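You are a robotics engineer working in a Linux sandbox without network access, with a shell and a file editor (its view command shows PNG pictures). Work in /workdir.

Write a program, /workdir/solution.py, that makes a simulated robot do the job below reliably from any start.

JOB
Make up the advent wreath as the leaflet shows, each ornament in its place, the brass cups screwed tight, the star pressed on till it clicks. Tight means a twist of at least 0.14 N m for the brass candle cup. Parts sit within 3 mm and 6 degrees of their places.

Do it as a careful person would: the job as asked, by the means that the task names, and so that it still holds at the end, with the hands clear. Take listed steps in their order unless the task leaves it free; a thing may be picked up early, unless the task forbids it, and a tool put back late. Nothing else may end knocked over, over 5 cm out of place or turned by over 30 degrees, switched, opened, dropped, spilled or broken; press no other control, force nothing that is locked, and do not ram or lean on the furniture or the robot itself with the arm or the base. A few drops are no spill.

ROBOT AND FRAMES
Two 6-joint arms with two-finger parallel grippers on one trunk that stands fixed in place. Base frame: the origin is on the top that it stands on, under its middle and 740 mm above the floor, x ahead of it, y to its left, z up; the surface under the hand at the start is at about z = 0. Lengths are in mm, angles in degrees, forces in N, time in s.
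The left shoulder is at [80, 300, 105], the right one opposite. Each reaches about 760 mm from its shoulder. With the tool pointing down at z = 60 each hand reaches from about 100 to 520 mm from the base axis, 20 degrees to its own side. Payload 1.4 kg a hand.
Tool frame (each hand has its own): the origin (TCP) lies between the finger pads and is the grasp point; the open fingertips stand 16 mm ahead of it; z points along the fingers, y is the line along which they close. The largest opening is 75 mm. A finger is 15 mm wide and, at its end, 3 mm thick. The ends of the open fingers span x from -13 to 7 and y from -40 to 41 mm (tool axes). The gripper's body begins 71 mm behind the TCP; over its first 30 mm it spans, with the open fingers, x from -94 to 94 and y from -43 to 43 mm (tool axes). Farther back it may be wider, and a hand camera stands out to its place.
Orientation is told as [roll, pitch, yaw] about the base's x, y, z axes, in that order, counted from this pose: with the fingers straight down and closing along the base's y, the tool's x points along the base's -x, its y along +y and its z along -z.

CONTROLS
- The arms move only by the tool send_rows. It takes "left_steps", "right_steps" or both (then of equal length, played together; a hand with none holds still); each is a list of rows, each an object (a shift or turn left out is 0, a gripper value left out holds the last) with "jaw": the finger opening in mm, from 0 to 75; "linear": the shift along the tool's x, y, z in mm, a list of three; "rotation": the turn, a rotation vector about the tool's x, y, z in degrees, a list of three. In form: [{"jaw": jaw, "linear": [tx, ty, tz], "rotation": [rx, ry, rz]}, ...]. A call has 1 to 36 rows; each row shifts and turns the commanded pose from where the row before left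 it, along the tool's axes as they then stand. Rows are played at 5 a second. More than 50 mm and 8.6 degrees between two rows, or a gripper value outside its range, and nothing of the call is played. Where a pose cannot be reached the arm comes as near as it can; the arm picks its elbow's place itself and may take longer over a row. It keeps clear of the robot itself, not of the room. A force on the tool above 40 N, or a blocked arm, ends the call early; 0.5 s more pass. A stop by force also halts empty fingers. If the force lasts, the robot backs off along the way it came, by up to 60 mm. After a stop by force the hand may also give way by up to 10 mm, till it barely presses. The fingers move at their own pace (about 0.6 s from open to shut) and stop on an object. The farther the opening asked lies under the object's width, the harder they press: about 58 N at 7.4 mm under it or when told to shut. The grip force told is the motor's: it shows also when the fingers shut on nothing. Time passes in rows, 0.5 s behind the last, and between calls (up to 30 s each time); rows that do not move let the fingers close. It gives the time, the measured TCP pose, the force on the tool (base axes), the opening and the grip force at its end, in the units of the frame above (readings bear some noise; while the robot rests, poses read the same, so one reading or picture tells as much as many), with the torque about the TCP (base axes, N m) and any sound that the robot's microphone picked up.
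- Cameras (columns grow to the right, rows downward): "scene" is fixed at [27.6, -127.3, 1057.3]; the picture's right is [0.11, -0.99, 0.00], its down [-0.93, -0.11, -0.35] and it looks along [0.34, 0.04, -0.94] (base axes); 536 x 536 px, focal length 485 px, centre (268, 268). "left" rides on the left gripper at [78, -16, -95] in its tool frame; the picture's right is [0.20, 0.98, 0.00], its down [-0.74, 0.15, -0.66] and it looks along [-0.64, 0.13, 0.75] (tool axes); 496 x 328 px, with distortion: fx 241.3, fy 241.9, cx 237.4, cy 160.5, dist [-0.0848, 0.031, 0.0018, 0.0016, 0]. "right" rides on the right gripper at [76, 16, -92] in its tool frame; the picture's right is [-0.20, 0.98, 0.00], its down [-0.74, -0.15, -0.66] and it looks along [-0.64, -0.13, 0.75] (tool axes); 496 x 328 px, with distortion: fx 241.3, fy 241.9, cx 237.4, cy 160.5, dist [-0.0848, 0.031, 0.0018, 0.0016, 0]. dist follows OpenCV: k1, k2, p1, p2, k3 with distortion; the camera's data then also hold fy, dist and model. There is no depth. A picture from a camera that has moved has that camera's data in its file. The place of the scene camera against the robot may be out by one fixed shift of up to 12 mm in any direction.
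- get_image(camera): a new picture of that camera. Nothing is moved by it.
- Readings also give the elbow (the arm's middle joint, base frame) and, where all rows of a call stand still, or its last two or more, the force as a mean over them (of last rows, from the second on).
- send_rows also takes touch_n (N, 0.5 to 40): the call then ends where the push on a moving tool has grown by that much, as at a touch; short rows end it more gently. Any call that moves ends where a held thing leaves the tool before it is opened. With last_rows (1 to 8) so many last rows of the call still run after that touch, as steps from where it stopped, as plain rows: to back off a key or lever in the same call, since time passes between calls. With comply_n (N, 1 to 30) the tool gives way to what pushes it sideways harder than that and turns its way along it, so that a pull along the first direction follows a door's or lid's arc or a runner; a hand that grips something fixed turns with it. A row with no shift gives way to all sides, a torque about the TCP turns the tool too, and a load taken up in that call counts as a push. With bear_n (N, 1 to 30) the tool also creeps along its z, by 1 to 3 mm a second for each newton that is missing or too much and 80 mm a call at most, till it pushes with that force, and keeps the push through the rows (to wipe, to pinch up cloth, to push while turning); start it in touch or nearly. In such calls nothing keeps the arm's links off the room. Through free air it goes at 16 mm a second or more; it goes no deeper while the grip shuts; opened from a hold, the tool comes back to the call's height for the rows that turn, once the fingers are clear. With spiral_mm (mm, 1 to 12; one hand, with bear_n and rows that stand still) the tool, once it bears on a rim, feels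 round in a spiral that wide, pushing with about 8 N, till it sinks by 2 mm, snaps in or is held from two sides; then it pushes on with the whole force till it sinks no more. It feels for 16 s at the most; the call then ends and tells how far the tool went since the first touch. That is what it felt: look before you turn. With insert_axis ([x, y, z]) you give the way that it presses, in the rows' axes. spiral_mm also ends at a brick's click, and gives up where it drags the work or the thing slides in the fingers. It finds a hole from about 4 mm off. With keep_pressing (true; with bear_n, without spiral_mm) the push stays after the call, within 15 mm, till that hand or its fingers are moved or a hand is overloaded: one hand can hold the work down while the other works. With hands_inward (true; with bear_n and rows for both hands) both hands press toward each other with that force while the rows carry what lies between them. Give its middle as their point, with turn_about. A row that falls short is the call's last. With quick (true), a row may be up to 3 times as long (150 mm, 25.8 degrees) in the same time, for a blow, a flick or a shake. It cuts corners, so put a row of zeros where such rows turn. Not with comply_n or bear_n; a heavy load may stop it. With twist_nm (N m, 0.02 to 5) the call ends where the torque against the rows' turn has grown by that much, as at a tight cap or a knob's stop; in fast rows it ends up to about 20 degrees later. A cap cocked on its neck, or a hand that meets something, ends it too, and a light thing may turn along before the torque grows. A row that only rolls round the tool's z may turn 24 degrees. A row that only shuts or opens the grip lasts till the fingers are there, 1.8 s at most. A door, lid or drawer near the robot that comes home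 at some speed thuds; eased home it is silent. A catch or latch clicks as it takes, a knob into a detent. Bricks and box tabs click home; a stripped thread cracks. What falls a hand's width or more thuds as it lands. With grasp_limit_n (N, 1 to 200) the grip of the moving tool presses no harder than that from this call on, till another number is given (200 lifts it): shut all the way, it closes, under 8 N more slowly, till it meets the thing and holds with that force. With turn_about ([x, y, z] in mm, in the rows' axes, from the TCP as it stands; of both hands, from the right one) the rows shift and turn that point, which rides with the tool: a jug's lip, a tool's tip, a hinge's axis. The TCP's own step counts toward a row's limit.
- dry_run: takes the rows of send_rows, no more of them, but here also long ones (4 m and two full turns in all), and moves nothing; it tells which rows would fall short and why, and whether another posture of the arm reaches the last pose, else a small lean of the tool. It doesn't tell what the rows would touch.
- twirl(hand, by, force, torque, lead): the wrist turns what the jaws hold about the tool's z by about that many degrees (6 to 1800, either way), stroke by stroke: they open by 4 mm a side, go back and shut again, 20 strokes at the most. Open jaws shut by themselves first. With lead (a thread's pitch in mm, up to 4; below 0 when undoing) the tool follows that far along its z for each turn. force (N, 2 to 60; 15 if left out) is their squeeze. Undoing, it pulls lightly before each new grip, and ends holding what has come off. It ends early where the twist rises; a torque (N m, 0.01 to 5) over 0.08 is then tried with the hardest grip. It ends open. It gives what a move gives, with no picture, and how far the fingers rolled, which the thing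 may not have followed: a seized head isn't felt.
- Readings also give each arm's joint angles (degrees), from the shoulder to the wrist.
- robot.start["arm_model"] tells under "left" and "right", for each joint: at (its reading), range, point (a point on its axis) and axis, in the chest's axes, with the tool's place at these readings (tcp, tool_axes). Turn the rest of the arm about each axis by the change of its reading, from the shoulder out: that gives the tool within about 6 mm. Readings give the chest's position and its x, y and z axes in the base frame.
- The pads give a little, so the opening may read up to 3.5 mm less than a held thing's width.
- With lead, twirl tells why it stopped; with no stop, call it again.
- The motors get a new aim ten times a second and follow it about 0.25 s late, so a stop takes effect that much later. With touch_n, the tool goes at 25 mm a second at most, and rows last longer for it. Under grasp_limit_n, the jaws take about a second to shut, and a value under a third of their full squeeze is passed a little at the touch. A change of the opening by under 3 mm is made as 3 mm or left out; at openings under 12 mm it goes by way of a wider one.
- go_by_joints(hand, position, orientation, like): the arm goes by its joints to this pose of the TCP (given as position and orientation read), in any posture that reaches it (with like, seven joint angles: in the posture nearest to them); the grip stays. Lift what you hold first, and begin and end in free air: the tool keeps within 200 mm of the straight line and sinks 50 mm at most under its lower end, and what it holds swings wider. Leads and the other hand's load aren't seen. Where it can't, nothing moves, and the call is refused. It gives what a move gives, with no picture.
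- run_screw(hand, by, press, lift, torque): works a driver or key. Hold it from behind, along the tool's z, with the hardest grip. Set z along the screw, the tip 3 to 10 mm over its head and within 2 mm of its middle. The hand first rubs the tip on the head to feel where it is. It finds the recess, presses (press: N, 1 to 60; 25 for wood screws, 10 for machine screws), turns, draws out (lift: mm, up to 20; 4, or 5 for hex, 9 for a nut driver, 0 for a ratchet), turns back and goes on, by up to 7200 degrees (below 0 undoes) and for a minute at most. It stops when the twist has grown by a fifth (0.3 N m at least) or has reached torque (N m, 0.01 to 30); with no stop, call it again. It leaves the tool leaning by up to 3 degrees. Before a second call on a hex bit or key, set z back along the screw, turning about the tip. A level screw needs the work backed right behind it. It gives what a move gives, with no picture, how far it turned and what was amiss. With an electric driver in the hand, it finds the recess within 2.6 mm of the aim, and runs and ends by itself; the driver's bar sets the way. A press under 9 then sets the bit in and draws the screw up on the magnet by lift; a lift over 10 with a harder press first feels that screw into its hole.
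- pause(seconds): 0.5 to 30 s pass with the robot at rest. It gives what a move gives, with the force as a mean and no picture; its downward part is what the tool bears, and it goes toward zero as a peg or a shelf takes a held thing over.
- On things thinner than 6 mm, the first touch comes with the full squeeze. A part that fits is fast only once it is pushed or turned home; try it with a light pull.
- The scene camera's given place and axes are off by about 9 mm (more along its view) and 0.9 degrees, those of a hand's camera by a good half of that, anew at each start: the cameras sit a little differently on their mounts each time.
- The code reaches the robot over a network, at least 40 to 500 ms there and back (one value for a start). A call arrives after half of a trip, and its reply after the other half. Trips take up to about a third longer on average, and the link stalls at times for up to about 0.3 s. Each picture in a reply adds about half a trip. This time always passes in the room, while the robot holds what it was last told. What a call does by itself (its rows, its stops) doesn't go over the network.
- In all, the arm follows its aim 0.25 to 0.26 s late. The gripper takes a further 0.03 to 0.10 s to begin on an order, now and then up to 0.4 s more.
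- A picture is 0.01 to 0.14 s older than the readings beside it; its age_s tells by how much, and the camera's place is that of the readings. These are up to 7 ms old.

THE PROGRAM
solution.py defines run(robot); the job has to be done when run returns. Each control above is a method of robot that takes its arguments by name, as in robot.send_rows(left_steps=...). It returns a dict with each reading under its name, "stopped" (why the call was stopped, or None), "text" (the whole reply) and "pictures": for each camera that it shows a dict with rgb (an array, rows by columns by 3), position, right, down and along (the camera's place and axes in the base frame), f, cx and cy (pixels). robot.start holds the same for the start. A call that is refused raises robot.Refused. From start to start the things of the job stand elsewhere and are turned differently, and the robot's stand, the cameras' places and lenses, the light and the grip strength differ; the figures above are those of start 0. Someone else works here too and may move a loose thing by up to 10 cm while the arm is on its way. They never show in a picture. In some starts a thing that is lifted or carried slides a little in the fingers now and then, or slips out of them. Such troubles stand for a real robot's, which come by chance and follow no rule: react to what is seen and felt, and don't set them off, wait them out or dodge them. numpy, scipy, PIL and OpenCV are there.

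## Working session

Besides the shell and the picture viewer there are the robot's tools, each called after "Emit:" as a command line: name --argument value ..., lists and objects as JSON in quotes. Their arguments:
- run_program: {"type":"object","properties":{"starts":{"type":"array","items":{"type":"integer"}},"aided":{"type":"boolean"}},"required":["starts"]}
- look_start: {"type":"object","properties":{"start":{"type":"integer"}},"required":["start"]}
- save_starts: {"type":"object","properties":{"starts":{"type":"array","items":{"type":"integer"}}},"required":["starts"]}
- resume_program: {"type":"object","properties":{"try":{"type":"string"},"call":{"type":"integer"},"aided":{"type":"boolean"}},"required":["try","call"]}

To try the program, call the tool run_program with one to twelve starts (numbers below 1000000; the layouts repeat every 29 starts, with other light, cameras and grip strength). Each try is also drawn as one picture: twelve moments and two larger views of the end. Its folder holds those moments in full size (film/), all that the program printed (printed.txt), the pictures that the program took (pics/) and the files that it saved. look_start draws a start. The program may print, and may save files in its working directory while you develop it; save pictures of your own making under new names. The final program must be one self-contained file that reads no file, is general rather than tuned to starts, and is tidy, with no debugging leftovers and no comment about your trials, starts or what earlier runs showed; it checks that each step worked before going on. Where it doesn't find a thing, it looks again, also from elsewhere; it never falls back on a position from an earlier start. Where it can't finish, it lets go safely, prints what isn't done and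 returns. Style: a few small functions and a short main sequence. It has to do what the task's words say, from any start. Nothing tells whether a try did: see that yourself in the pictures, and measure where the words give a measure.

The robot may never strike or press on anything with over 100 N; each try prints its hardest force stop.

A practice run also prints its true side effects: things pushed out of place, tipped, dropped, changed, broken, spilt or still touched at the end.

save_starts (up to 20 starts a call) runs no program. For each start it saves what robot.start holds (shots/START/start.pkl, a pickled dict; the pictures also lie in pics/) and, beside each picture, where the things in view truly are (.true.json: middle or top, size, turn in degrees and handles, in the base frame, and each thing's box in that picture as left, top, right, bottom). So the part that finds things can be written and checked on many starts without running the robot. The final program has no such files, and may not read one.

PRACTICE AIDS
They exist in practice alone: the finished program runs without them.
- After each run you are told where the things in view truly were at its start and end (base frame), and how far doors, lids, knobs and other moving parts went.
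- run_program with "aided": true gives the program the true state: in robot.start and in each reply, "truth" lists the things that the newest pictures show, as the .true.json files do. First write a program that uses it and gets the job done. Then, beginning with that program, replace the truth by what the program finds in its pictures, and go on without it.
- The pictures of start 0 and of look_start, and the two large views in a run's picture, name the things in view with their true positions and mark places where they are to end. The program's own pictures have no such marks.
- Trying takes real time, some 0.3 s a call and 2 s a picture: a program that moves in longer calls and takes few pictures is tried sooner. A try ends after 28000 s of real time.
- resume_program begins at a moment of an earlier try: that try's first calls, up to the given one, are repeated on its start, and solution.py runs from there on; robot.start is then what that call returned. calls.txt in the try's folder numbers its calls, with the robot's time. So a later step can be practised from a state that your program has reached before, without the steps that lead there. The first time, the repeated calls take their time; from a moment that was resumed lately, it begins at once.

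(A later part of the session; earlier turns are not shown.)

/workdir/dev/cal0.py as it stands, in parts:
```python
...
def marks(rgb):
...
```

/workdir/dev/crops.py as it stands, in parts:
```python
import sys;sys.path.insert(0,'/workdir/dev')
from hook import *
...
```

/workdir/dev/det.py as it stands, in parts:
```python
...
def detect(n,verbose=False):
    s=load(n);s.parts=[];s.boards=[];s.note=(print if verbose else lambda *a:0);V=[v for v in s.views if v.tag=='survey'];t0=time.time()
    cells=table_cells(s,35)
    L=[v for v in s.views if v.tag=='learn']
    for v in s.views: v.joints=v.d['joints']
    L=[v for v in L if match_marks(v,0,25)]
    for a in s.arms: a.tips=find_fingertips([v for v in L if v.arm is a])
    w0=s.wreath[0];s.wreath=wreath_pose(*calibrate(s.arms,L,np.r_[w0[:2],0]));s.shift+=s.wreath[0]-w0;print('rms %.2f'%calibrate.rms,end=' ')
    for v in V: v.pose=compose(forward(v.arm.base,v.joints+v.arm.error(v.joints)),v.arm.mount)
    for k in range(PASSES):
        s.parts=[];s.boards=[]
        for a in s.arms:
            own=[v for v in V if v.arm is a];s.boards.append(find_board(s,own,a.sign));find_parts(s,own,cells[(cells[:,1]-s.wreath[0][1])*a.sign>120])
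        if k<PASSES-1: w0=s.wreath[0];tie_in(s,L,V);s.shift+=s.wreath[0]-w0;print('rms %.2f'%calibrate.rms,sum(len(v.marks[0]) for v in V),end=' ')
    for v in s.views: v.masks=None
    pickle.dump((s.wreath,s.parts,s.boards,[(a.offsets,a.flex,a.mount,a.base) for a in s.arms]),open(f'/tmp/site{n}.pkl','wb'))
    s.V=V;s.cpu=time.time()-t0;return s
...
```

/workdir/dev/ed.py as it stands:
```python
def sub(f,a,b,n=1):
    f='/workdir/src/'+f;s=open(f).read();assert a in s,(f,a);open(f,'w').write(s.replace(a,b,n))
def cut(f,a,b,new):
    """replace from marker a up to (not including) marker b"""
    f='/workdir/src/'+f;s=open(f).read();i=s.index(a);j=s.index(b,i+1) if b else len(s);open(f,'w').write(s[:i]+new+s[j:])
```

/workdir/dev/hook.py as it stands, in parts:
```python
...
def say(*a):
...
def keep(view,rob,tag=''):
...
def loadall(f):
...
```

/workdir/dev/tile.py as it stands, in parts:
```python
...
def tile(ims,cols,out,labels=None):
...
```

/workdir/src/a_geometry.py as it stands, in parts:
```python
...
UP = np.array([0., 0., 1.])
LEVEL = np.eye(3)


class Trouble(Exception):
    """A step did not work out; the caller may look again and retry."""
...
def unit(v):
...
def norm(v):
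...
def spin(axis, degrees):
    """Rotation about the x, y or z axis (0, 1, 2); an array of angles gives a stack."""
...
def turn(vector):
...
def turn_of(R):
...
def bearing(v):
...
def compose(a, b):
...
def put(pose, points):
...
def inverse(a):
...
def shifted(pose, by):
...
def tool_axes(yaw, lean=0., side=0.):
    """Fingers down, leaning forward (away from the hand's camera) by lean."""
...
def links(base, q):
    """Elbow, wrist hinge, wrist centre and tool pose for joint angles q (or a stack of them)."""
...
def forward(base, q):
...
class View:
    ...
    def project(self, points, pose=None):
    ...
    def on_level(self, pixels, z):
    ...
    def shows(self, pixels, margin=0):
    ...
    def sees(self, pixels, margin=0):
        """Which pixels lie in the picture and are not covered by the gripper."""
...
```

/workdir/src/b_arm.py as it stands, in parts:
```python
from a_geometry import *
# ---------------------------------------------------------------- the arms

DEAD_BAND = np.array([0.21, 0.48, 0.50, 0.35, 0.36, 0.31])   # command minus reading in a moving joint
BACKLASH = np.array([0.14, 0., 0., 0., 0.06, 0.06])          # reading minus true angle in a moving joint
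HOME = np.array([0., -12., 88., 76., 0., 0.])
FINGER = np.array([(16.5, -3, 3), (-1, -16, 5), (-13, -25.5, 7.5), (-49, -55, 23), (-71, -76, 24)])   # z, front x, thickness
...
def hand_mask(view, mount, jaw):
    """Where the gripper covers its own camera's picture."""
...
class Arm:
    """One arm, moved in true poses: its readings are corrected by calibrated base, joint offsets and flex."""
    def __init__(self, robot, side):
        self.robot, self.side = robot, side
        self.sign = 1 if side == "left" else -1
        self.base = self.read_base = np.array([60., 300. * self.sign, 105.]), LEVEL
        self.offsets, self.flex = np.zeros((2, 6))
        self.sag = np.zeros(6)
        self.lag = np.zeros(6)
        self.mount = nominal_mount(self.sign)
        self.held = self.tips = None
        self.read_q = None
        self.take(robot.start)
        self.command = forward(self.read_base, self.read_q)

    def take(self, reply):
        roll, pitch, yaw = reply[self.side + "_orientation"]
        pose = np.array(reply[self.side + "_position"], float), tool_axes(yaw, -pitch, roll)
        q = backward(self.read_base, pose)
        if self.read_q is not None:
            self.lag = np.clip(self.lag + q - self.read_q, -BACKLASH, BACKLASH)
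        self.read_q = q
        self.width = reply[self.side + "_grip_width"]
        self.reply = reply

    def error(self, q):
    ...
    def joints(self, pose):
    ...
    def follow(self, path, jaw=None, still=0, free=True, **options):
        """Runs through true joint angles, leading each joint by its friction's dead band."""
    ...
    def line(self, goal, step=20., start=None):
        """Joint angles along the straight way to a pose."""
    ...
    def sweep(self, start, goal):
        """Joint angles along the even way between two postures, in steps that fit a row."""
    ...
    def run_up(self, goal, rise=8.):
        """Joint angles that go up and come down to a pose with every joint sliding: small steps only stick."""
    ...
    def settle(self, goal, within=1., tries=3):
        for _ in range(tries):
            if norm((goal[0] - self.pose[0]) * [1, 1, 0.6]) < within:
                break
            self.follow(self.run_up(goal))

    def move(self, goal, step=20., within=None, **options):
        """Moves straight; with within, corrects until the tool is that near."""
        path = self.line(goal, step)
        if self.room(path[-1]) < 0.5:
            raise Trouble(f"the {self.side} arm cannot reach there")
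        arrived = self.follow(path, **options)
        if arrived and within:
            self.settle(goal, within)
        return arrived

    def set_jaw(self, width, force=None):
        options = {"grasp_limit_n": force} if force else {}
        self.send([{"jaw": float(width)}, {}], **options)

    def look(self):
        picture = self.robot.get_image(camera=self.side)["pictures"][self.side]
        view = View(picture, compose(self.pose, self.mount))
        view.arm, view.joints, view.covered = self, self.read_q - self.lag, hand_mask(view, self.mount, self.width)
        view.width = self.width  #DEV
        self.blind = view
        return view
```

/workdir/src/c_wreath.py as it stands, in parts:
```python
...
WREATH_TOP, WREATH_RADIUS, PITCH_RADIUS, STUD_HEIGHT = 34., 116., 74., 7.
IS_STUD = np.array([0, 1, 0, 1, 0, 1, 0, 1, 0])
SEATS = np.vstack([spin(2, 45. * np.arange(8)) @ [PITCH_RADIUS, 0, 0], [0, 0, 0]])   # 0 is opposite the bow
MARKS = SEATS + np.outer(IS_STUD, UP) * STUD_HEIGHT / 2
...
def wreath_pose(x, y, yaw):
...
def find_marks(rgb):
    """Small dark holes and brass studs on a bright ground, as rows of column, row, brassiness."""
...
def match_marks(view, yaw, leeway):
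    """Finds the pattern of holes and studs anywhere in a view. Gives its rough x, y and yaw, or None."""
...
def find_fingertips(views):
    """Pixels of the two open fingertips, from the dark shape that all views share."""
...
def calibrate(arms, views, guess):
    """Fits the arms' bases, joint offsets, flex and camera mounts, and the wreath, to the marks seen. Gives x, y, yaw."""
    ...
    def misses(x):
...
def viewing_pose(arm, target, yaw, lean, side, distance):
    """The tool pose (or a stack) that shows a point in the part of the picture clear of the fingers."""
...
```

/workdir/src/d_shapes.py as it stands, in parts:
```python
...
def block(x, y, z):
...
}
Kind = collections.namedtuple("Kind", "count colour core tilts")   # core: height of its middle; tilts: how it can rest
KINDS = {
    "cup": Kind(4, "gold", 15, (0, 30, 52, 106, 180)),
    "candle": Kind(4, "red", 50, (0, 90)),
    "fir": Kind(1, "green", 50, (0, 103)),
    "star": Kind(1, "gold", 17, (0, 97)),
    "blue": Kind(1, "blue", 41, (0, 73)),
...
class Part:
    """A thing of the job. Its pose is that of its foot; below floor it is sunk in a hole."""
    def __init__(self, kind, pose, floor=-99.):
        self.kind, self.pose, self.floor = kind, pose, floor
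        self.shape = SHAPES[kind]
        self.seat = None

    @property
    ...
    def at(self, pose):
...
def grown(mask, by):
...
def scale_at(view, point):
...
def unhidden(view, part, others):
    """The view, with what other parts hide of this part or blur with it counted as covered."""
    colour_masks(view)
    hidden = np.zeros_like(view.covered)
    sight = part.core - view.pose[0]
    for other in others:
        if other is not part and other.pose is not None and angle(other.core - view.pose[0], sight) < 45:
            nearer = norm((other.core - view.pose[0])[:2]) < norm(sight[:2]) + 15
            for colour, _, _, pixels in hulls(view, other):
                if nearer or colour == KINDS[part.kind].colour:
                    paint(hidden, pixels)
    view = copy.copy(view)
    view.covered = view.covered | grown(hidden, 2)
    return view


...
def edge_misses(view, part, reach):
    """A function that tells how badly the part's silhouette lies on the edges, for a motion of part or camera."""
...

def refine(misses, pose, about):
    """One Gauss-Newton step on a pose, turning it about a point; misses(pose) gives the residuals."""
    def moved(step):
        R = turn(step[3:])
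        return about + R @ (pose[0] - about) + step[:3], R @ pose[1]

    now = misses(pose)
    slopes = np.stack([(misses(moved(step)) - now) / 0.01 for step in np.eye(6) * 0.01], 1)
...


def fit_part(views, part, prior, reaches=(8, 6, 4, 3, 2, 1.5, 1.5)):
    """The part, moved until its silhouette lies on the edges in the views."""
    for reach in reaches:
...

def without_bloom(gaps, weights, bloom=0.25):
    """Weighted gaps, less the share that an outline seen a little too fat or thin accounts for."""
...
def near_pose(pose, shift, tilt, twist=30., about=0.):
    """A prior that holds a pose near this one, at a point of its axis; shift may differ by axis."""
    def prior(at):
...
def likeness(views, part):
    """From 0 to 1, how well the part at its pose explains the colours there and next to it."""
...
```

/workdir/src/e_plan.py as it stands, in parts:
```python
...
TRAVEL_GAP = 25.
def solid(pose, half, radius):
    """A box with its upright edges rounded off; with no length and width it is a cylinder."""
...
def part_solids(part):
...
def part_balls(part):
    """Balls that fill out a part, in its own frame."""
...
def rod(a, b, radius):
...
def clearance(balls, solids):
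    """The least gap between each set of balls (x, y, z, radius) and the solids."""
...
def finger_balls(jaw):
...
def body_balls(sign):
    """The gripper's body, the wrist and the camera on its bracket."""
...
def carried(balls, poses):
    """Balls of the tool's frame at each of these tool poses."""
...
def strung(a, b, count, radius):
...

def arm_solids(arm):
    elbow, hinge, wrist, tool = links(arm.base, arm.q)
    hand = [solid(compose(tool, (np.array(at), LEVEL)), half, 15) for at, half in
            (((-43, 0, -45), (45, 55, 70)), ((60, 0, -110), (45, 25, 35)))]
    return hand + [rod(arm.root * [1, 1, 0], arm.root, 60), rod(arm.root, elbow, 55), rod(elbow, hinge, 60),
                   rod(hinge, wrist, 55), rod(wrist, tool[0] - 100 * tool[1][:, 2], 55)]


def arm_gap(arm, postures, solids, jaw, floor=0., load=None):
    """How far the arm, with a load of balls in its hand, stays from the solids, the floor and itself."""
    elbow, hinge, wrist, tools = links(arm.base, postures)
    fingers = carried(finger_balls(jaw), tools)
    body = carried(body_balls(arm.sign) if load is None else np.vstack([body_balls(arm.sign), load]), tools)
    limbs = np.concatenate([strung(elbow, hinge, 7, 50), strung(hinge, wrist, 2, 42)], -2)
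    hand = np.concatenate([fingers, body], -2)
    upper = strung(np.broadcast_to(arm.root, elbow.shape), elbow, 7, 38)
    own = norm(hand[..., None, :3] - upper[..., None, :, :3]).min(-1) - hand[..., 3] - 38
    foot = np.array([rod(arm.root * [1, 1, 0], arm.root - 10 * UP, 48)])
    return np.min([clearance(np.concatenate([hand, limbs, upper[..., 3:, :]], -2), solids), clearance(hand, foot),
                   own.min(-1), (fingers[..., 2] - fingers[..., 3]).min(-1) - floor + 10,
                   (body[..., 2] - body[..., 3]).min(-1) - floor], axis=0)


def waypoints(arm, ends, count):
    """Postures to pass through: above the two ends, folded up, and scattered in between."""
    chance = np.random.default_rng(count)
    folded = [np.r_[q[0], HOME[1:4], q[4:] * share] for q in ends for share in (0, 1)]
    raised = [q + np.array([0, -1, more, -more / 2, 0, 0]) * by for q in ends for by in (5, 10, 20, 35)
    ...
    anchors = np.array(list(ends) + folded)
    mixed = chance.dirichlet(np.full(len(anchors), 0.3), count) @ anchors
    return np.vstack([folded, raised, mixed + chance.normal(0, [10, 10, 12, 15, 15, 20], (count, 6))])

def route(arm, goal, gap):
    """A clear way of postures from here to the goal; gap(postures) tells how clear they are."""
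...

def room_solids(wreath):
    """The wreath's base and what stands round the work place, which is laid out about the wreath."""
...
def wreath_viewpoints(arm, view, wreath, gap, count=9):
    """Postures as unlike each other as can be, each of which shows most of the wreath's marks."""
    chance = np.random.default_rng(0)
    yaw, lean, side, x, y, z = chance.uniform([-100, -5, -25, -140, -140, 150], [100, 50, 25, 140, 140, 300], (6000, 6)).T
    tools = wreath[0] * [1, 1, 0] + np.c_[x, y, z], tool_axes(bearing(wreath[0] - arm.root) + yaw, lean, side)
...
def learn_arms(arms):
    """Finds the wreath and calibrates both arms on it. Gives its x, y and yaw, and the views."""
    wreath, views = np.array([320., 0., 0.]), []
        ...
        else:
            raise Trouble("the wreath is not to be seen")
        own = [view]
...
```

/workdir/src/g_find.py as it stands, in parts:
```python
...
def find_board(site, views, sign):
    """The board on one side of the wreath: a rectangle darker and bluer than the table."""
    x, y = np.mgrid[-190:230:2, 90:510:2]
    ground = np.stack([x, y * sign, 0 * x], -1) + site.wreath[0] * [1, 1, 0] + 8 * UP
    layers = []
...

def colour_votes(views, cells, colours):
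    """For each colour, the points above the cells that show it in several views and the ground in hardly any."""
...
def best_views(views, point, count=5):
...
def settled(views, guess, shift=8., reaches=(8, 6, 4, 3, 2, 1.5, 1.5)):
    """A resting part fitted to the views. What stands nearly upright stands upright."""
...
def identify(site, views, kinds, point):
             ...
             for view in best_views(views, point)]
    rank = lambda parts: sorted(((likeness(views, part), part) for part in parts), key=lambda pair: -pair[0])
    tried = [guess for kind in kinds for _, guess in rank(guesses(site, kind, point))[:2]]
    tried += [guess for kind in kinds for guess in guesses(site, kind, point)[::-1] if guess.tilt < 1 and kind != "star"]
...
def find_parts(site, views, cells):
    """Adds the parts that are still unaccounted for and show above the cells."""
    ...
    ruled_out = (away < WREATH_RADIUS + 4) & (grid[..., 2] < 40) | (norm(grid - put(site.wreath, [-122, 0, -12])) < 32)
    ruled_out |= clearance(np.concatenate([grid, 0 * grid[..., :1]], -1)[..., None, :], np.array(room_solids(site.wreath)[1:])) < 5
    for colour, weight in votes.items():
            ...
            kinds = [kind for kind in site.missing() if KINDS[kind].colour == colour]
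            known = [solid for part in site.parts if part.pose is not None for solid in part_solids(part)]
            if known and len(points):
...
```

```bash
cd /workdir; python - <<'E'
import sys;sys.path.insert(0,'dev')
from ed import *
# geometry/arm bits
sub('b_arm.py','''        self.held = self.tips = None
''','''        self.tips = None
        self.load = self.grip = self.held = None   # the part in the hand, how it is gripped, its pose in the tool's frame
        self.sounds = ""
''')
sub('b_arm.py','''        self.reply = reply
''','''        self.twist = reply[self.side + "_ft_torque"][2]
        self.sounds += str(reply.get("heard") or "")
        self.reply = reply
''')
sub('b_arm.py','* [1, 1, 0.6]) < within','* [1, 1, 0.4]) < within')
cut('b_arm.py','    def move(self','    def set_jaw','''    def move(self, goal, step=8., **options):
        """Moves straight."""
        path = self.line(goal, step)
        if self.room(path).min() < 0:
            raise Trouble(f"the {self.side} arm cannot reach there")
        self.run(path, **options)

    def run(self, path, **options):
        if not self.follow(path, **options):
            raise Trouble(f"the {self.side} arm did not arrive: {self.reply['stopped'] or 'out of reach'}")

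    def push(self, pose, newtons):
        """Bears down at a pose, by aiming the soft joints past it."""
        q = self.joints(pose)
        sink = (pose[0][2] - forward(self.base, q + 0.01 * np.eye(6))[0][:, 2]) / 1000 / np.radians(0.01)
        self.follow(np.linspace(self.q, q + sink * newtons / STIFFNESS, 5)[1:], still=1, free=False)

''')
sub('b_arm.py','HOME = np','''STIFFNESS = np.radians([80., 80., 80., 10., 10., 10.])       # N m per degree
HOME = np''')
sub('b_arm.py','''        view.width = self.width  #DEV
''','''        view.width = self.width; keep(view, self.robot)  #DEV
''')
sub('b_arm.py','from a_geometry import *\n','from a_geometry import *\nfrom hook import say, keep  #DEV\n')
sub('b_arm.py','''            self.follow(self.run_up(goal))
''','''            self.run(self.run_up(goal))
''')

# several poses at once
cut('d_shapes.py','def refine(','def without_bloom','''def refine(misses, poses, pivots):
    """One Gauss-Newton step on some poses, each turning about its pivot; misses(*poses) gives the residuals."""
    def moved(steps):
        return [compose((pivot + step[:3], turn(step[3:])), shifted(pose, -pivot))
                for pose, pivot, step in zip(poses, pivots, steps.reshape(-1, 6))]

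    now, steps = misses(*poses), np.eye(6 * len(poses))
    slopes = np.stack([(misses(*moved(step)) - now) / 0.01 for step in steps * 0.01], 1)
    return moved(-np.linalg.solve(slopes.T @ slopes + 1e-3 * steps, slopes.T @ now))


def fit_part(views, part, prior, reaches=REACHES):
    """The part, moved until its silhouette lies on the edges in the views."""
    for reach in reaches:
        edges = [edge_misses(view, part, reach) for view in views]
        part = part.at(*refine(lambda at: np.concatenate([prior(at)] + [misses(at) for misses in edges]), [part.pose], [part.core]))
    return part


''')
sub('d_shapes.py','''Kind = collections''','''REACHES = (8, 6, 4, 3, 2, 1.5, 1.5)   # how far from a silhouette its edges are sought, round by round
Kind = collections''')
sub('g_find.py','reaches=(8, 6, 4, 3, 2, 1.5, 1.5)','reaches=REACHES')
sub('d_shapes.py','''        self.seat = None
''','''        self.seat, self.fast = None, False   # its seat on the wreath; whether it is screwed or pressed tight there
''')

cut('e_plan.py','def arm_solids(','def waypoints','''def arm_solids(arm):
    """The room that the other arm has to leave to this one."""
    elbow, hinge, wrist, tool = links(arm.base, arm.q)
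    hand = [solid(compose(tool, (np.array(at), LEVEL)), half, 35) for at, half in
            (((-43, 0, -45), (45, 45, 85)), ((60, 0, -110), (45, 25, 55)))]
    return hand + [rod(arm.root * [1, 1, 0], arm.root, 60), rod(arm.root, elbow, 65), rod(elbow, hinge, 75),
                   rod(hinge, wrist, 75), rod(wrist, tool[0] - 100 * tool[1][:, 2], 75)]


def arm_gap(arm, postures, things, ground, jaw, load):
    """How far the arm, with a load of balls, stays from things, ground and itself. The fingers may skim the ground."""
    elbow, hinge, wrist, tools = links(arm.base, postures)
    fingers = carried(finger_balls(jaw), tools)
    body = carried(np.vstack([body_balls(arm.sign), load]), tools)
    hand = np.concatenate([fingers, body], -2)
    upper = strung(np.broadcast_to(arm.root, elbow.shape), elbow, 7, 38)
    limbs = np.concatenate([strung(elbow, hinge, 7, 50), strung(hinge, wrist, 2, 42), upper[..., 3:, :]], -2)
    own = clearance(hand, np.array([rod(arm.root * [1, 1, 0], arm.root - 10 * UP, 48)]))
    own = np.minimum(own, (norm(hand[..., None, :3] - upper[..., None, :, :3]).min(-1) - hand[..., 3] - 38).min(-1))
    skim = clearance(fingers, ground)
    return np.min([own, clearance(np.concatenate([hand, limbs], -2), things), 10 + skim, 8 + 4 * skim,
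                   clearance(np.concatenate([body, limbs], -2), ground)], axis=0)


''')
cut('e_plan.py','def room_solids(',None,'')
s=open('src/e_plan.py').read().rstrip()+'\n';open('src/e_plan.py','w').write(s)
E
cat > src/f_site.py <<'E'
from e_plan import *
# ---------------------------------------------------------------- the work place


class Site:
    """What is known of the work place: the arms, the wreath, the boards and the parts."""

    def __init__(self, robot):
        self.arms = [Arm(robot, "left"), Arm(robot, "right")]
        self.wreath = None
        self.parts, self.boards = [], []
        self.unseen = True   # while so, the hands stay above anything that may stand on the table

    def note(self, *words):  #DEV
        say(*words)  #DEV

    def other(self, arm):
        return self.arms[arm is self.arms[0]]

    def missing(self):
        return [kind for kind in KINDS if sum(part.kind == kind for part in self.parts) < KINDS[kind].count]

    def in_seat(self, kind, seat):
        return next((part for part in self.parts if (part.kind, part.seat) == (kind, seat)), None)

    def room(self):
        """The robot's trunk, and the walls and the leaflet, which stand about the wreath."""
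        boxes = (([0, 1050, 0], (2000, 490, 2000), LEVEL), ([0, -1100, 0], (2000, 495, 2000), LEVEL),
                 ([880, 0, 0], (495, 2000, 2000), LEVEL), ([256, 0, 126], (25, 265, 140), spin(1, 18)))
        return [solid((0 * UP, LEVEL), (0, 0, 60), 60), solid((0 * UP, LEVEL), (0, 0, 1200), 35)] + [
            solid((self.middle + at, R), half, 5) for at, half, R in boxes]

    def ground(self):
        """The table, the wreath's base and the boards' plates."""
        base = solid((self.wreath[0] * [1, 1, 0.5], LEVEL), (0, 0, WREATH_TOP / 2), WREATH_RADIUS + 2)
        return [solid((-500 * UP, LEVEL), (2000, 2000, 500), 1), base] + [part_solids(board)[0] for board in self.boards]

    def things(self, but=()):
        """The boards' rails and the parts that are not in a hand."""
        but = [*but, *(arm.load for arm in self.arms)]
        return [piece for board in self.boards for piece in part_solids(board)[1:]] + [
            piece for part in self.parts if part not in but for piece in part_solids(part)]

    def level(self, point):
        """The height of the table, board, rail or wreath under a point."""
        solids = np.array(self.ground() + self.things(but=self.parts))
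        return next((z for z in (WREATH_TOP, 26., 8.) if clearance(np.array([[*point[:2], z - 1, 0]]), solids) < 0), 0.)

    def gap(self, arm, jaw, but=(), laden=True):
        """A function that tells how clear of everything the arm is in each of some postures."""
        things = self.room() + self.things(but) + arm_solids(self.other(arm))
        things += [solid((np.array([600., 0, 0]), LEVEL), (480, 900, 122), 5)] * self.unseen
        load = carried(part_balls(arm.load), arm.held) if arm.load and laden else np.zeros((0, 4))
        return lambda postures: arm_gap(arm, postures, np.array(things), np.array(self.ground()), jaw, load)

    def travel(self, arm, posture, jaw=None):
        if norm(posture - arm.q) > 3 or jaw:
            arm.run(route(arm, posture, self.gap(arm, jaw or arm.width)), jaw=jaw, still=1)

    def park(self, arm):
        self.travel(arm, HOME)


def wreath_viewpoints(site, arm, count=9):
    """Postures as unlike each other as can be, each of which shows most of the wreath's marks."""
    chance = np.random.default_rng(0)
    yaw, lean, side, x, y, z = chance.uniform([-100, -5, -25, -140, -140, 150], [100, 50, 25, 140, 140, 300], (6000, 6)).T
    tools = site.wreath[0] * [1, 1, 0] + np.c_[x, y, z], tool_axes(bearing(site.wreath[0] - arm.root) + yaw, lean, side)
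    postures, cameras = arm.joints(tools), compose(tools, arm.mount)
    shown = arm.blind.sees(arm.blind.project(put(site.wreath, MARKS), cameras), 12).sum(1)
    sights = cameras[0] - site.wreath[0]
    postures = postures[(shown >= 8) & (arm.room(postures) > 5) & (norm(sights) < 370) & (unit(sights)[:, 2] > 0.65)][:250]
    postures = postures[site.gap(arm, 75)(postures) > TRAVEL_GAP]
    chosen = [arm.q]
    for _ in range(count):
        chosen.append(postures[norm((postures[:, None] - chosen) * [3, 2, 1.5, 0.7, 1, 0.6]).min(1).argmax()])
    return sorted(chosen[1:], key=lambda q: q[5])


def first_view(arm, wreath):
    """Looks about from high up until the wreath shows. Gives the view and the wreath's rough x, y and yaw."""
    for target in (wreath[:2], [300, 110 * arm.sign], [300, -110 * arm.sign], [420, 0], [200, 0]):
        target = np.r_[target, WREATH_TOP]
        arm.follow(arm.sweep(arm.q, arm.joints(viewing_pose(arm, target, bearing(target - arm.root), 22, 0, 340))))
        view = arm.look()
        if found := match_marks(view, wreath[2], 45):
            return view, found
    raise Trouble("the wreath is not to be seen")


def learn_arms(site):
    """Finds the wreath and calibrates both arms on it."""
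    wreath, views = np.array([320., 0., 0.]), []
    for arm in site.arms:
        arm.follow(np.vstack([up := arm.line((arm.pose[0] + 70 * UP, tool_axes(0, 20))), arm.sweep(up[-1], HOME)]), jaw=75)
    for arm in site.arms:
        view, found = first_view(arm, wreath)
        wreath = calibrate([arm], [view], found)
        site.wreath, site.middle = wreath_pose(*wreath), wreath * [1, 1, 0]
        views.append(view)
        for q in wreath_viewpoints(site, arm):
            site.travel(arm, q)
            view = arm.look()
            if match_marks(view, wreath[2], 20):
                views.append(view)
        site.park(arm)
    wreath = calibrate(site.arms, views, wreath)
    for arm in site.arms:
        arm.tips = find_fingertips([view for view in views if view.arm is arm])
    wreath = calibrate(site.arms, views, wreath)
    site.wreath, site.middle = wreath_pose(*wreath), wreath * [1, 1, 0]
    site.note("learnt", wreath, round(calibrate.rms, 2), len(views))  #DEV


def viewpoints(arm, targets, near, far, count):
    """Scattered postures from which the arm's camera looks at one of the targets, and the camera's poses."""
    aims = targets[CHANCE.integers(len(targets), size=count)]
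    yaw, lean, side, distance = CHANCE.uniform([-115, -25, -25, near], [115, 45, 25, far], (count, 4)).T
    postures = arm.joints(viewing_pose(arm, aims, bearing(aims - arm.root) + yaw, lean, side, distance))
    postures = postures[arm.room(postures) > 4]
    return postures, compose(forward(arm.base, postures), arm.mount)


def survey_postures(site, arm, cells, count):
    """A few postures that between them show each cell of the table from several sides."""
    postures, cameras = viewpoints(arm, cells, 260, 420, 3000)
    clear = site.gap(arm, 75)(postures) > TRAVEL_GAP
    postures, cameras = postures[clear], (cameras[0][clear], cameras[1][clear])
    sights = cameras[0][:, None] - cells
    worth = arm.blind.sees(arm.blind.project(cells, cameras), 18) * np.clip(unit(sights)[..., 2] * 5 - 2.5, 0, 1)
    worth *= np.minimum(330 / norm(sights), 1) ** 2
    chosen = []
    for _ in range(count):
        chosen.append(worth.sum(1).argmax())
        alike = (unit(sights) * unit(sights[chosen[-1]])).sum(-1) > np.cos(np.radians(22))
        worth *= np.where(worth[chosen[-1]] > 0, np.where(alike, 0.15, 0.45), 1)
    order = [arm.q]
    left = list(postures[chosen])
    while left:
        order.append(left.pop(np.argmin([norm(q - order[-1]) for q in left])))
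    return order[1:]


def table_cells(site, step):
    x, y = np.mgrid[-250:240:step, -530:540:step].reshape(2, -1)
    cells = np.c_[x, y, 0 * x + 20] + site.middle
    return cells[cells[:, 0] > 110]


def survey_views(site, arm, cells, count):
    views = []
    for q in survey_postures(site, arm, cells, count):
        site.travel(arm, q, 75)
        views.append(arm.look())
    site.park(arm)
    return views
E
python - <<'E'
import sys;sys.path.insert(0,'/workdir/dev')
from ed import *
sub('a_geometry.py','LEVEL = np.eye(3)\n','LEVEL = np.eye(3)\nCHANCE = np.random.default_rng(0)\n')
sub('e_plan.py','    chance = np.random.default_rng(count)\n','')
sub('e_plan.py','chance.dirichlet','CHANCE.dirichlet');sub('e_plan.py','chance.normal','CHANCE.normal')
sub('f_site.py','    chance = np.random.default_rng(0)\n','');sub('f_site.py','chance.uniform','CHANCE.uniform')
sub('f_site.py','        self.wreath = None\n','        self.wreath = self.middle = None   # its pose now, and where on the table it stood at first\n')
sub('g_find.py','np.array(room_solids(site.wreath)[1:])','np.array(site.room())')
sub('g_find.py',"site.wreath[0] * [1, 1, 0] + 8 * UP","site.middle + 8 * UP")
sub('g_find.py',"for part in site.parts if part.pose is not None for solid","for part in site.parts for solid")
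sub('d_shapes.py',"other is not part and other.pose is not None and","other is not part and")
E
grep -n "room_solids\|pose is not None" src/*.py; python - <<'E'
import sys;sys.path.insert(0,'/workdir/dev')
from crops import *
D=loadall('/workdir/runs/026_start1/views.pkl')
S=[d for d in D if d['tag']=='survey']
from c_wreath import find_marks
ims=[]
for d in S[2:5]+S[9:12]:
    im=d['rgb'][:,:,::-1].copy()
    for m in find_marks(d['rgb']): cv2.circle(im,(int(m[0]),int(m[1])),9,(0,0,255),1)
    ims.append(im[::-1,::-1])
tile(ims,3,'/workdir/view/a.png')
E
```

```text
(no output)
```

View /workdir/view/a.png

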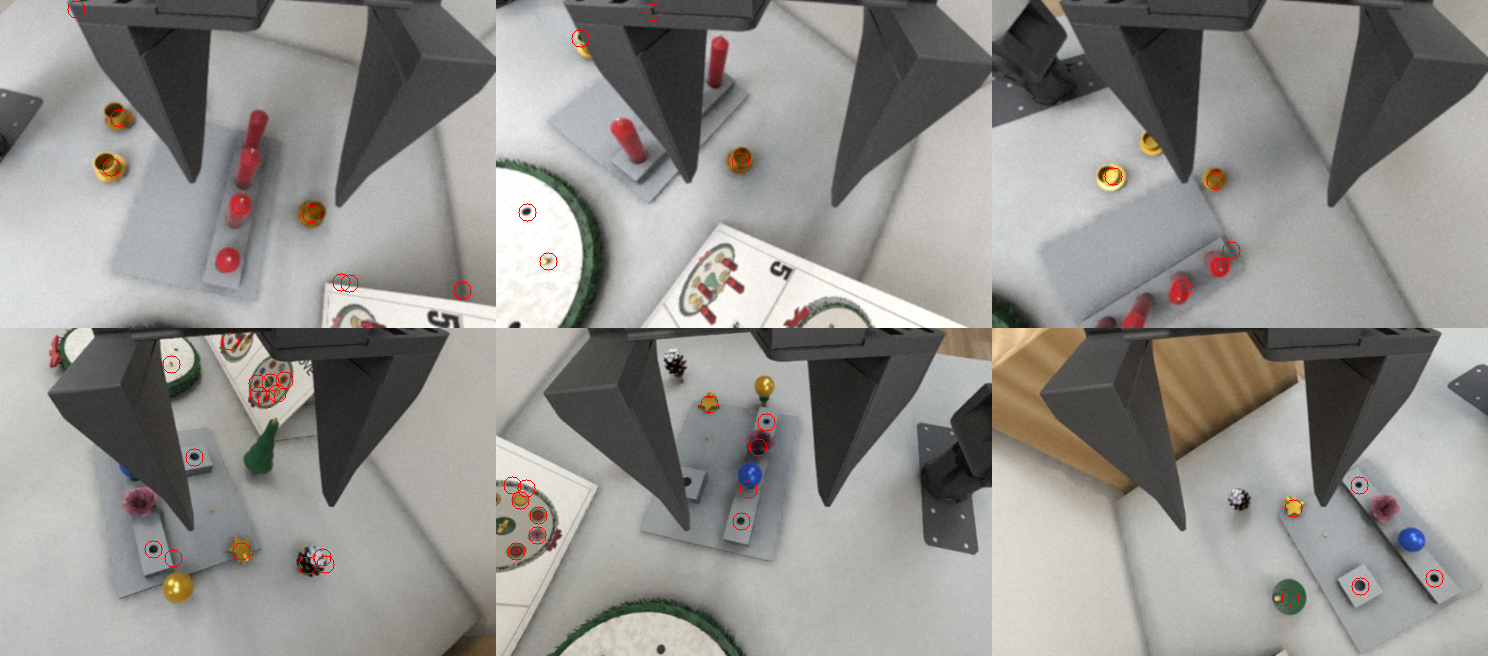

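```bash
cd /workdir; python - <<'E'
import sys;sys.path.insert(0,'dev')
from ed import *
sub('g_find.py','def colour_votes(','''def true_up(board, views, parts):
    """Moves a board onto the holes that show in it and the parts that stand in them."""
    marks = [(view, find_marks(view.rgb)) for view in views]
    points = np.vstack([view.on_level(found[:, :2], 26)[found[:, 2] < 0.25] for view, found in marks if len(found)]
                       + [part.pose[0] for part in parts if part.floor == 26] * 3 + [np.zeros((0, 3))])
    holes, prior = BOARD_HOLES[board.kind], near_pose(board.pose, [6, 6, 0.01], 0.01, 3)
    for reach in (15, 10, 5, 3):
        apart = norm((points[:, None] - put(board.pose, holes))[..., :2])
        near, own = apart.min(1) < reach, holes[apart.argmin(1)]
        board.pose, = refine(lambda at: np.r_[(put(at, own) - points)[near, :2].ravel() * 2 / reach, prior(at)],
                             [board.pose], [board.pose[0]])


def colour_votes(''')
sub('d_shapes.py','REACHES = (','''BOARD_HOLES = {"candle board": block([40], (-75, -25, 25, 75), [26]),
               "trimmings board": np.vstack([block([-40], (-75, -25, 25, 75), [26]), [40, 40, 26]])}
REACHES = (''')
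sub('g_find.py','''    rank = lambda parts: sorted(((likeness(views, part), part) for part in parts), key=lambda pair: -pair[0])
''','''    odds = lambda part: likeness(views, part) - 0.08 * (part.tilt > 9 and part.kind != "star")
    rank = lambda parts: sorted(((odds(part), part) for part in parts), key=lambda pair: -pair[0])
''')
s=open('src/g_find.py').read().rstrip()+'''


def take_stock(site, arm, views, cells):
    """Adds what one arm's views show of the board and the parts on its side."""
    if len(site.boards) < 2:
        site.boards.append(find_board(site, views, arm.sign))
    known = len(site.parts)
    find_parts(site, views, cells)
    for part in site.parts[known:]:
        part.pose = settled([unhidden(view, part, site.parts) for view in best_views(views, part.core)], part).pose
    true_up(site.boards[arm.sign < 0], views, site.parts)


def survey(site):
    """Finds all parts that are not on the wreath. While some are missing, it looks again from elsewhere."""
    site.parts = [part for part in site.parts if part.seat is not None]
    site.unseen = True
    cells, views = table_cells(site, 35), {arm: [] for arm in site.arms}
    for start in (120, -60, -60):
        for arm in site.arms:
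            own = cells[(cells - site.middle)[:, 1] * arm.sign > start]
            if site.missing():
                views[arm] += survey_views(site, arm, own, 7)
                take_stock(site, arm, views[arm], own)
    site.unseen = False
'''
open('src/g_find.py','w').write(s)
E
cat > src/h_grasp.py <<'E'
from g_find import *
# ---------------------------------------------------------------- measuring against the wreath

# Height of each kind's foot at the mouth of its seat, and at home in it.
DEPTHS = {"cup": (41, 38), "candle": (64, 45), "star": (130.4, 123.4)} | dict.fromkeys(
    ("fir", "blue", "gold", "cone", "rose"), (WREATH_TOP, 16.4))


def seated(site, kind, seat):
    """A part as it stands when it has been put in a seat."""
    mouth, home = DEPTHS[kind]
    return Part(kind, compose(site.wreath, (SEATS[seat] + (home - WREATH_TOP) * UP, LEVEL)),
                -99. if kind in ("cup", "star") else mouth)


def mark_misses(site, view, marks, reach):
    """A function that tells how badly a camera pose puts the wreath's free holes and studs on the marks found."""
    points = put(site.wreath, MARKS)
    apart = norm(view.project(points)[:, None] - marks[:, :2]) + 999 * (IS_STUD[:, None] != (marks[:, 2] > 0.25))
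    near = apart.min(1, initial=999) < [reach * scale_at(view, point) + 1 for point in points]
    near &= view.sees(view.project(points)) & ~np.isin(range(9), [part.seat for part in site.parts])
    pixels = marks[apart[near].argmin(1), :2] if near.any() else np.zeros((0, 2))
    view.landmarks = near.sum()
    return lambda camera: (view.project(points[near], camera) - pixels).ravel() / (0.15 * reach)


def measure(site, views, parts, prior):
    """Fits the views to the wreath and the cups fixed on it, and with them the parts; prior(cameras, poses) holds those.

    Each view keeps as its fix the motion that takes places on the wreath to where its arm finds them.
    """
    raw, marks = [view.pose for view in views], [find_marks(view.rgb) for view in views]
    cups = [part for part in site.parts if part.kind == "cup" and part.fast and part not in parts]
    steady = near_pose(site.wreath, [2.5, 2.5, 1.5], 0.5, 1)
    for reach in REACHES:
        fixed = [[mark_misses(site, view, found, reach)] + [edge_misses(unhidden(view, cup, site.parts), cup, reach)
                                                            for cup in cups] for view, found in zip(views, marks)]
        loose = [[edge_misses(unhidden(view, part, site.parts), part, reach) for part in parts] for view in views]

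        def misses(*poses):
            cameras, places = poses[:len(views)], poses[len(views):]
            out = [prior(cameras, places)]
            for camera, before, landmarks, edges in zip(cameras, raw, fixed, loose):
                out += [steady(compose(compose(before, inverse(camera)), site.wreath))]
                out += [term(camera=camera) for term in landmarks] + [term(at, camera) for term, at in zip(edges, places)]
            return np.concatenate(out)

        poses = refine(misses, [thing.pose for thing in views + parts],
                       [site.wreath[0]] * len(views) + [part.core for part in parts])
        for thing, pose in zip(views + parts, poses):
            thing.pose = pose
    for view, before in zip(views, raw):
        view.fix = compose(before, inverse(view.pose))


def shows_well(site, views, part):
    return likeness([unhidden(view, part, site.parts) for view in views], part) > 0.5


def in_fingers(arm):
    """A prior for the held part's pose in the tool's frame: it can slide and pivot only along the pads."""
    held, pad = arm.held, arm.grip.height * UP
    return lambda at: np.r_[(put(at, pad) - put(held, pad)) / [2, 0.6, 2], turn_of(at[1] @ held[1].T) / [1.5, 5, 1.5]]


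def watch_post(site, arm, point):
    """A posture from which the free arm sees a point from the side of the one that works there, or None."""
    worker = site.other(arm)
    postures, cameras = viewpoints(arm, point[None], 170, 360, 6000)
    sights, own = cameras[0] - point, compose(worker.pose, worker.mount)[0] - point
    worth = norm(np.cross(unit(sights), unit(own))) - norm(sights) / 500 - abs(unit(sights)[:, 2] - 0.62)
    order = np.argsort(-worth)[:900]
    beams = strung(point + 30 * unit(sights[order]), cameras[0][order], 25, 0)
    hand = carried(np.vstack([finger_balls(worker.width), body_balls(worker.sign)]), worker.pose)
    blocks = site.things() + [solid((at[:3], LEVEL), (0, 0, at[3]), at[3]) for at in hand[::2]]
    order = order[clearance(beams, np.array(blocks)) > 8]
    order = order[site.gap(arm, 75)(postures[order]) > TRAVEL_GAP] if len(order) else order
    return postures[order[0]] if len(order) else None


def side_view(arm, worker):
    """The free arm's view, in which the working hand counts as covering things."""
    view = arm.look()
    view.covered |= grown(hand_mask(view, compose(inverse(worker.pose), view.pose), worker.width), 2)
    return view


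# ---------------------------------------------------------------- choosing a grip

# Height on the part, spot on the pads, opening, force, the part's width, lift that clears the part, turns about its axis.
Grip = collections.namedtuple("Grip", "height pad opening force width rise turns")
ANY_TURN = np.arange(0, 360, 10.)
LEANS = np.arange(-72, 73, 6.)
PAD = (-1, 0, 6)
STAR_FACES = Grip(20, (0, 0, 8), 28, 45, 7, 32, (0, 180))
GRIPS = {
    "cup": [Grip(24.5, PAD, 46, 40, 26, 30, ANY_TURN)],
    "candle": [Grip(74, (-1, 0, 9), 40, 25, 20, 42, ANY_TURN)],
    "fir": [Grip(97, PAD, 38, 25, 17, 36, ANY_TURN), Grip(66, PAD, 50, 30, 25, 45, ANY_TURN)],
    "star": [Grip(23.6, (2, 0, 11.5), 52, 30, 33, 30, (90, 270)), STAR_FACES],
    "blue": [Grip(41, PAD, 48, 30, 29, 36, ANY_TURN)],
    "gold": [Grip(41, PAD, 48, 30, 29, 36, ANY_TURN)],
    "cone": [Grip(39, PAD, 52, 25, 30.5, 40, ANY_TURN)],
    "rose": [Grip(39, PAD, 56, 10, 34.5, 36, ANY_TURN)],
}
Way = collections.namedtuple("Way", "worth ease part arm grip hold")


def holds(grip, leans, turns):
    """Tool poses in a part's frame, by lean and turn."""
    axes = tool_axes(np.asarray(turns, float), np.asarray(leans, float)[..., None])
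    return grip.height * UP - axes @ grip.pad, axes


def ease(site, arm, tools, grip, but):
    """How many mm the arm has to spare, up to 20, at each of these tool poses and above them."""
    rises = np.multiply.outer([0, 0.5, 1], grip.rise * UP).reshape(3, *[1] * (tools[0].ndim - 1), 3)
    postures = arm.joints(shifted(tools, rises))
    room = arm.room(postures).min(0)
    spare = np.minimum(2 * room, 20)
    usable = (room > 0) & (tools[1][..., 2, 2] < -0.15)
    if usable.any():
        gaps = site.gap(arm, grip.opening, but, laden=False)(postures[:, usable])
        spare[usable] = np.minimum(spare[usable], gaps.min(0))
    return np.where(usable, spare + 0.01 * room, -99)


def turns_at(place, grip):
    return ANY_TURN if place.tilt < 1 else grip.turns


def best_way(site, parts, place):
    """The easiest way to bring one of the parts to a place."""
    ways = []
    for arm, grip in itertools.product(site.arms, GRIPS[place.kind]):
        there = ease(site, arm, compose(place.pose, holds(grip, LEANS, turns_at(place, grip))), grip, [place]).max(1)
        for part in parts:
            places, axes = holds(grip, LEANS, grip.turns)
            here = ease(site, arm, compose(part.pose, (places, axes)), grip, [part])
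            spare = np.minimum(here, there[:, None])
            worth = spare + 0.1 * here - 0.12 * abs(LEANS - 12)[:, None] - 8 * (grip is not GRIPS[place.kind][0])
            best = np.unravel_index(np.where(spare > 4, worth, spare - 99).argmax(), worth.shape)
            ways.append(Way(worth[best], spare[best], part, arm, grip, (places[best], axes[best])))
    return max(ways, key=lambda way: (way.ease > 4, way.worth))
E
cat > dev/plan0.py <<'E'
import sys;sys.path.insert(0,'/workdir/dev')
from data import *
from h_grasp import *
STEPS=[('cup',7),('cup',5),('cup',1),('cup',3),('fir',8),('star',8),('blue',2),('cone',0),('rose',4),('gold',6),('candle',7),('candle',5),('candle',1),('candle',3)]
class FArm(Arm):
    q=HOME
def site_of(n):
    w,parts,boards,arms=pickle.load(open(f'/tmp/site{n}.pkl','rb'));s=Site.__new__(Site);s.wreath=w;s.middle=w[0]*[1,1,0];s.parts=parts;s.boards=boards;s.unseen=False;s.arms=[]
    for side,d in zip(('left','right'),arms):
        a=FArm.__new__(FArm);a.side=side;a.sign=1 if side=='left' else -1;a.offsets,a.flex,a.mount,a.base=d;a.load=None;a.width=75;s.arms.append(a)
    return s
def lean_of(w): return np.degrees(np.arcsin(-w.hold[1][2,0]*-1))
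if __name__=='__main__':
  for n in eval(sys.argv[1]):
    s=site_of(n);t=time.time();print(n,s.wreath[0][:2].round(),end=' ')
    for k,seat in STEPS:
        pl=seated(s,k,seat);w=best_way(s,[p for p in s.parts if p.kind==k and p.seat is None],pl)
        print('%s%d:%s%.0f/%.0f%s'%(k[:3],seat,w.arm.side[0],lean_of(w),w.ease,'*' if w.grip is not GRIPS[k][0] else ''),end=' ');w.part.pose=pl.pose;w.part.seat=seat
    print('%.0fs'%(time.time()-t))
E
python - <<'E'
s=open('/workdir/dev/det.py').read()
s=s.replace("s.boards.append(find_board(s,own,a.sign));find_parts(s,own,cells[(cells[:,1]-s.wreath[0][1])*a.sign>120])","take_stock(s,a,own,cells[(cells[:,1]-s.wreath[0][1])*a.sign>120])")
s=s.replace("s=load(n);","s=load(n);s.middle=s.wreath[0]*[1,1,0]\n    for a in s.arms: a.load=None\n    ")
open('/workdir/dev/det.py','w').write(s)
E
export OMP_NUM_THREADS=1; (python dev/det.py "layouts()[:5]" > /tmp/a.txt 2>&1 & python dev/det.py "layouts()[5:]" > /tmp/b.txt 2>&1; wait); cat /tmp/a.txt /tmp/b.txt; python dev/plan0.py "layouts()"
```

```text
rms 0.55 == 0 12s missing []
rms [1.2 0.8 1.7] star[-2 -2 4|94/97 0.87]<0>   candle board [-1. -0.] 0.2   trimmings board [-1. -1.] -0.2
rms 0.61 == 1 12s missing []
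rms [2.  0.8 1.1] star[-2 -1 3|89/90 0.93]<0>   candle board [-2. -0.] 0.1   trimmings board [-2. -1.] 0.0
rms 0.55 == 2 11s missing []
rms [0.8 0.7 0.9] star[-1 -2 1|113/114 0.90]<-1> cone[-1 -1 1|0/0 0.59]   candle board [-1.  0.] 0.1   trimmings board [-1. -1.] -0.1
rms 0.54 == 5 10s missing []
rms [1.7 4.  2.5] cand[-0 0 1|0/0 0.64] blue[-2 -14 -8|0/73 0.80] star[-2 -2 1|93/90 0.91]<0> cone[5 5 -4|66/0 0.64] rose[1 -0 1|0/0 0.75]   candle board [-0. -0.] 0.0   trimmings board [-1. -1.] -0.1
rms 0.56 == 6 10s missing []
rms [0.3 0.6 1.1] star[-0 -1 0|0/0 0.90]<0> cone[0 -1 -0|0/0 0.75]   candle board [-0.  0.] 0.0   trimmings board [-1. -0.] 0.3
rms 0.69 == 14 15s missing []
rms [1.2 1.3 1.6] cone[1 -3 -3|0/0 0.72] star[1 -0 1|90/97 0.92]<2> fir[-4 -1 4|0/0 0.80]   candle board [-1.  1.] -0.3   trimmings board [-0. -1.] -0.4
rms 0.48 == 17 14s missing []
rms [1.  0.8 1.4] star[0 -1 1|98/97 0.89]<0>   candle board [-1.  1.] -0.1   trimmings board [-1. -1.] -0.1
rms 0.68 == 23 13s missing []
rms [0.8 0.6 1.3] star[-0 -1 1|114/114 0.96]<0>   candle board [-0.  0.] 0.5   trimmings board [-1. -1.] -0.2
rms 0.60 == 24 13s missing []
rms [1.2 1.1 1.2] cup[-1 2 1|30/35 0.88] cone[-0 0 0|0/0 0.73] rose[-1 1 -3|0/0 0.87] blue[-2 -0 -0|0/0 0.69] star[-1 -1 0|94/97 0.91]<0> fir[-0 -1 -1|103/103 0.71]   candle board [-1.  1.] 0.0   trimmings board [-2. -0.] -0.2
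rms 0.58 == 25 12s missing []
rms [1.2 0.9 1.6] star[-1 -1 3|95/97 0.96]<0>   candle board [-1.  1.] -0.0   trimmings board [-1. -0.] -0.1
0 [373. -26.] cup7:l-24/20 cup5:l-18/20 cup1:l-12/20 cup3:l-6/19 fir8:r-18/20 sta8:r72/-0 blu2:r-24/18 con0:r-12/9 ros4:r-6/9 gol6:r-24/18 can7:l-36/20 can5:l-24/20 can1:l-24/20 can3:l-18/20 8s
1 [364.  39.] cup7:l-18/20 cup5:l-12/20 cup1:l-12/20 cup3:l-12/20 fir8:r-18/20 sta8:r-72/7 blu2:r-24/14 con0:r-18/8 ros4:r-6/9 gol6:r-24/18 can7:l-24/20 can5:l-18/20 can1:l-18/20 can3:l-12/20 8s
2 [298. -50.] cup7:r-18/20 cup5:l-12/20 cup1:l-6/20 cup3:l0/20 fir8:r-12/20 sta8:l72/-99 blu2:r-12/15 con0:r-12/9 ros4:r-6/9 gol6:r-24/18 can7:l-30/20 can5:l-18/20 can1:l-18/20 can3:l-12/20 9s
5 [322. -65.] cup7:r-12/20 cup5:l-12/20 cup1:l-12/20 cup3:l-36/3 fir8:r-18/20 sta8:r72/9 blu2:r-12/15 con0:r-24/4 ros4:r-6/9 gol6:r-12/15 can7:l-36/20 can5:l-24/20 can1:l-18/20 can3:l-12/20 9s
6 [286. -83.] cup7:r-12/20 cup5:l-12/20 cup1:l-12/20 cup3:l-30/12 fir8:r-12/20 sta8:r-42/10 blu2:r-24/18 con0:r-12/9 ros4:r-6/9 gol6:r-36/18 can7:r-24/20 can5:l-24/20 can1:l-18/20 can3:l-12/20 10s
14 [348. 115.] cup7:l-12/20 cup5:l-12/20 cup1:l-18/20 cup3:l-24/20 fir8:r-30/20 sta8:l48/5 blu2:l-42/15 con0:r-42/11 ros4:r-42/10 gol6:r-24/18 can7:l-18/20 can5:l-18/20 can1:l-24/20 can3:l-12/20 7s
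17 [ 347. -103.] cup7:r-12/20 cup5:l-24/20 cup1:l-18/20 cup3:l-30/13 fir8:r-18/20 sta8:r72/-30 blu2:r-12/16 con0:r-12/9 ros4:r-6/9 gol6:r-24/18 can7:r-30/20 can5:l-36/20 can1:l-24/20 can3:l-18/20 8s
23 [ 282. -107.] cup7:r-12/20 cup5:r-12/20 cup1:l-12/20 cup3:l-12/20 fir8:r-12/20 sta8:l72/-99 blu2:r-12/16 con0:r-12/9 ros4:r-42/10 gol6:r-12/16 can7:r-24/20 can5:r-30/20 can1:l-24/20 can3:l-18/20 9s
24 [364.  39.] cup7:l-18/20 cup5:l-12/20 cup1:l-12/20 cup3:l-18/20 fir8:l72/-99 sta8:l18/-26 blu2:r-36/18 con0:r-18/8 ros4:r-6/9 gol6:r-12/15 can7:l-24/20 can5:l-18/20 can1:l-18/20 can3:l-12/20 8s
25 [324.  97.] cup7:l-12/20 cup5:l-12/20 cup1:l-30/20 cup3:l6/18 fir8:r-24/20 sta8:l72/-99 blu2:r-54/13 con0:r-42/11 ros4:r-12/8 gol6:r-24/18 can7:l-18/20 can5:l-12/20 can1:l-12/20 can3:l-12/20 8s
```

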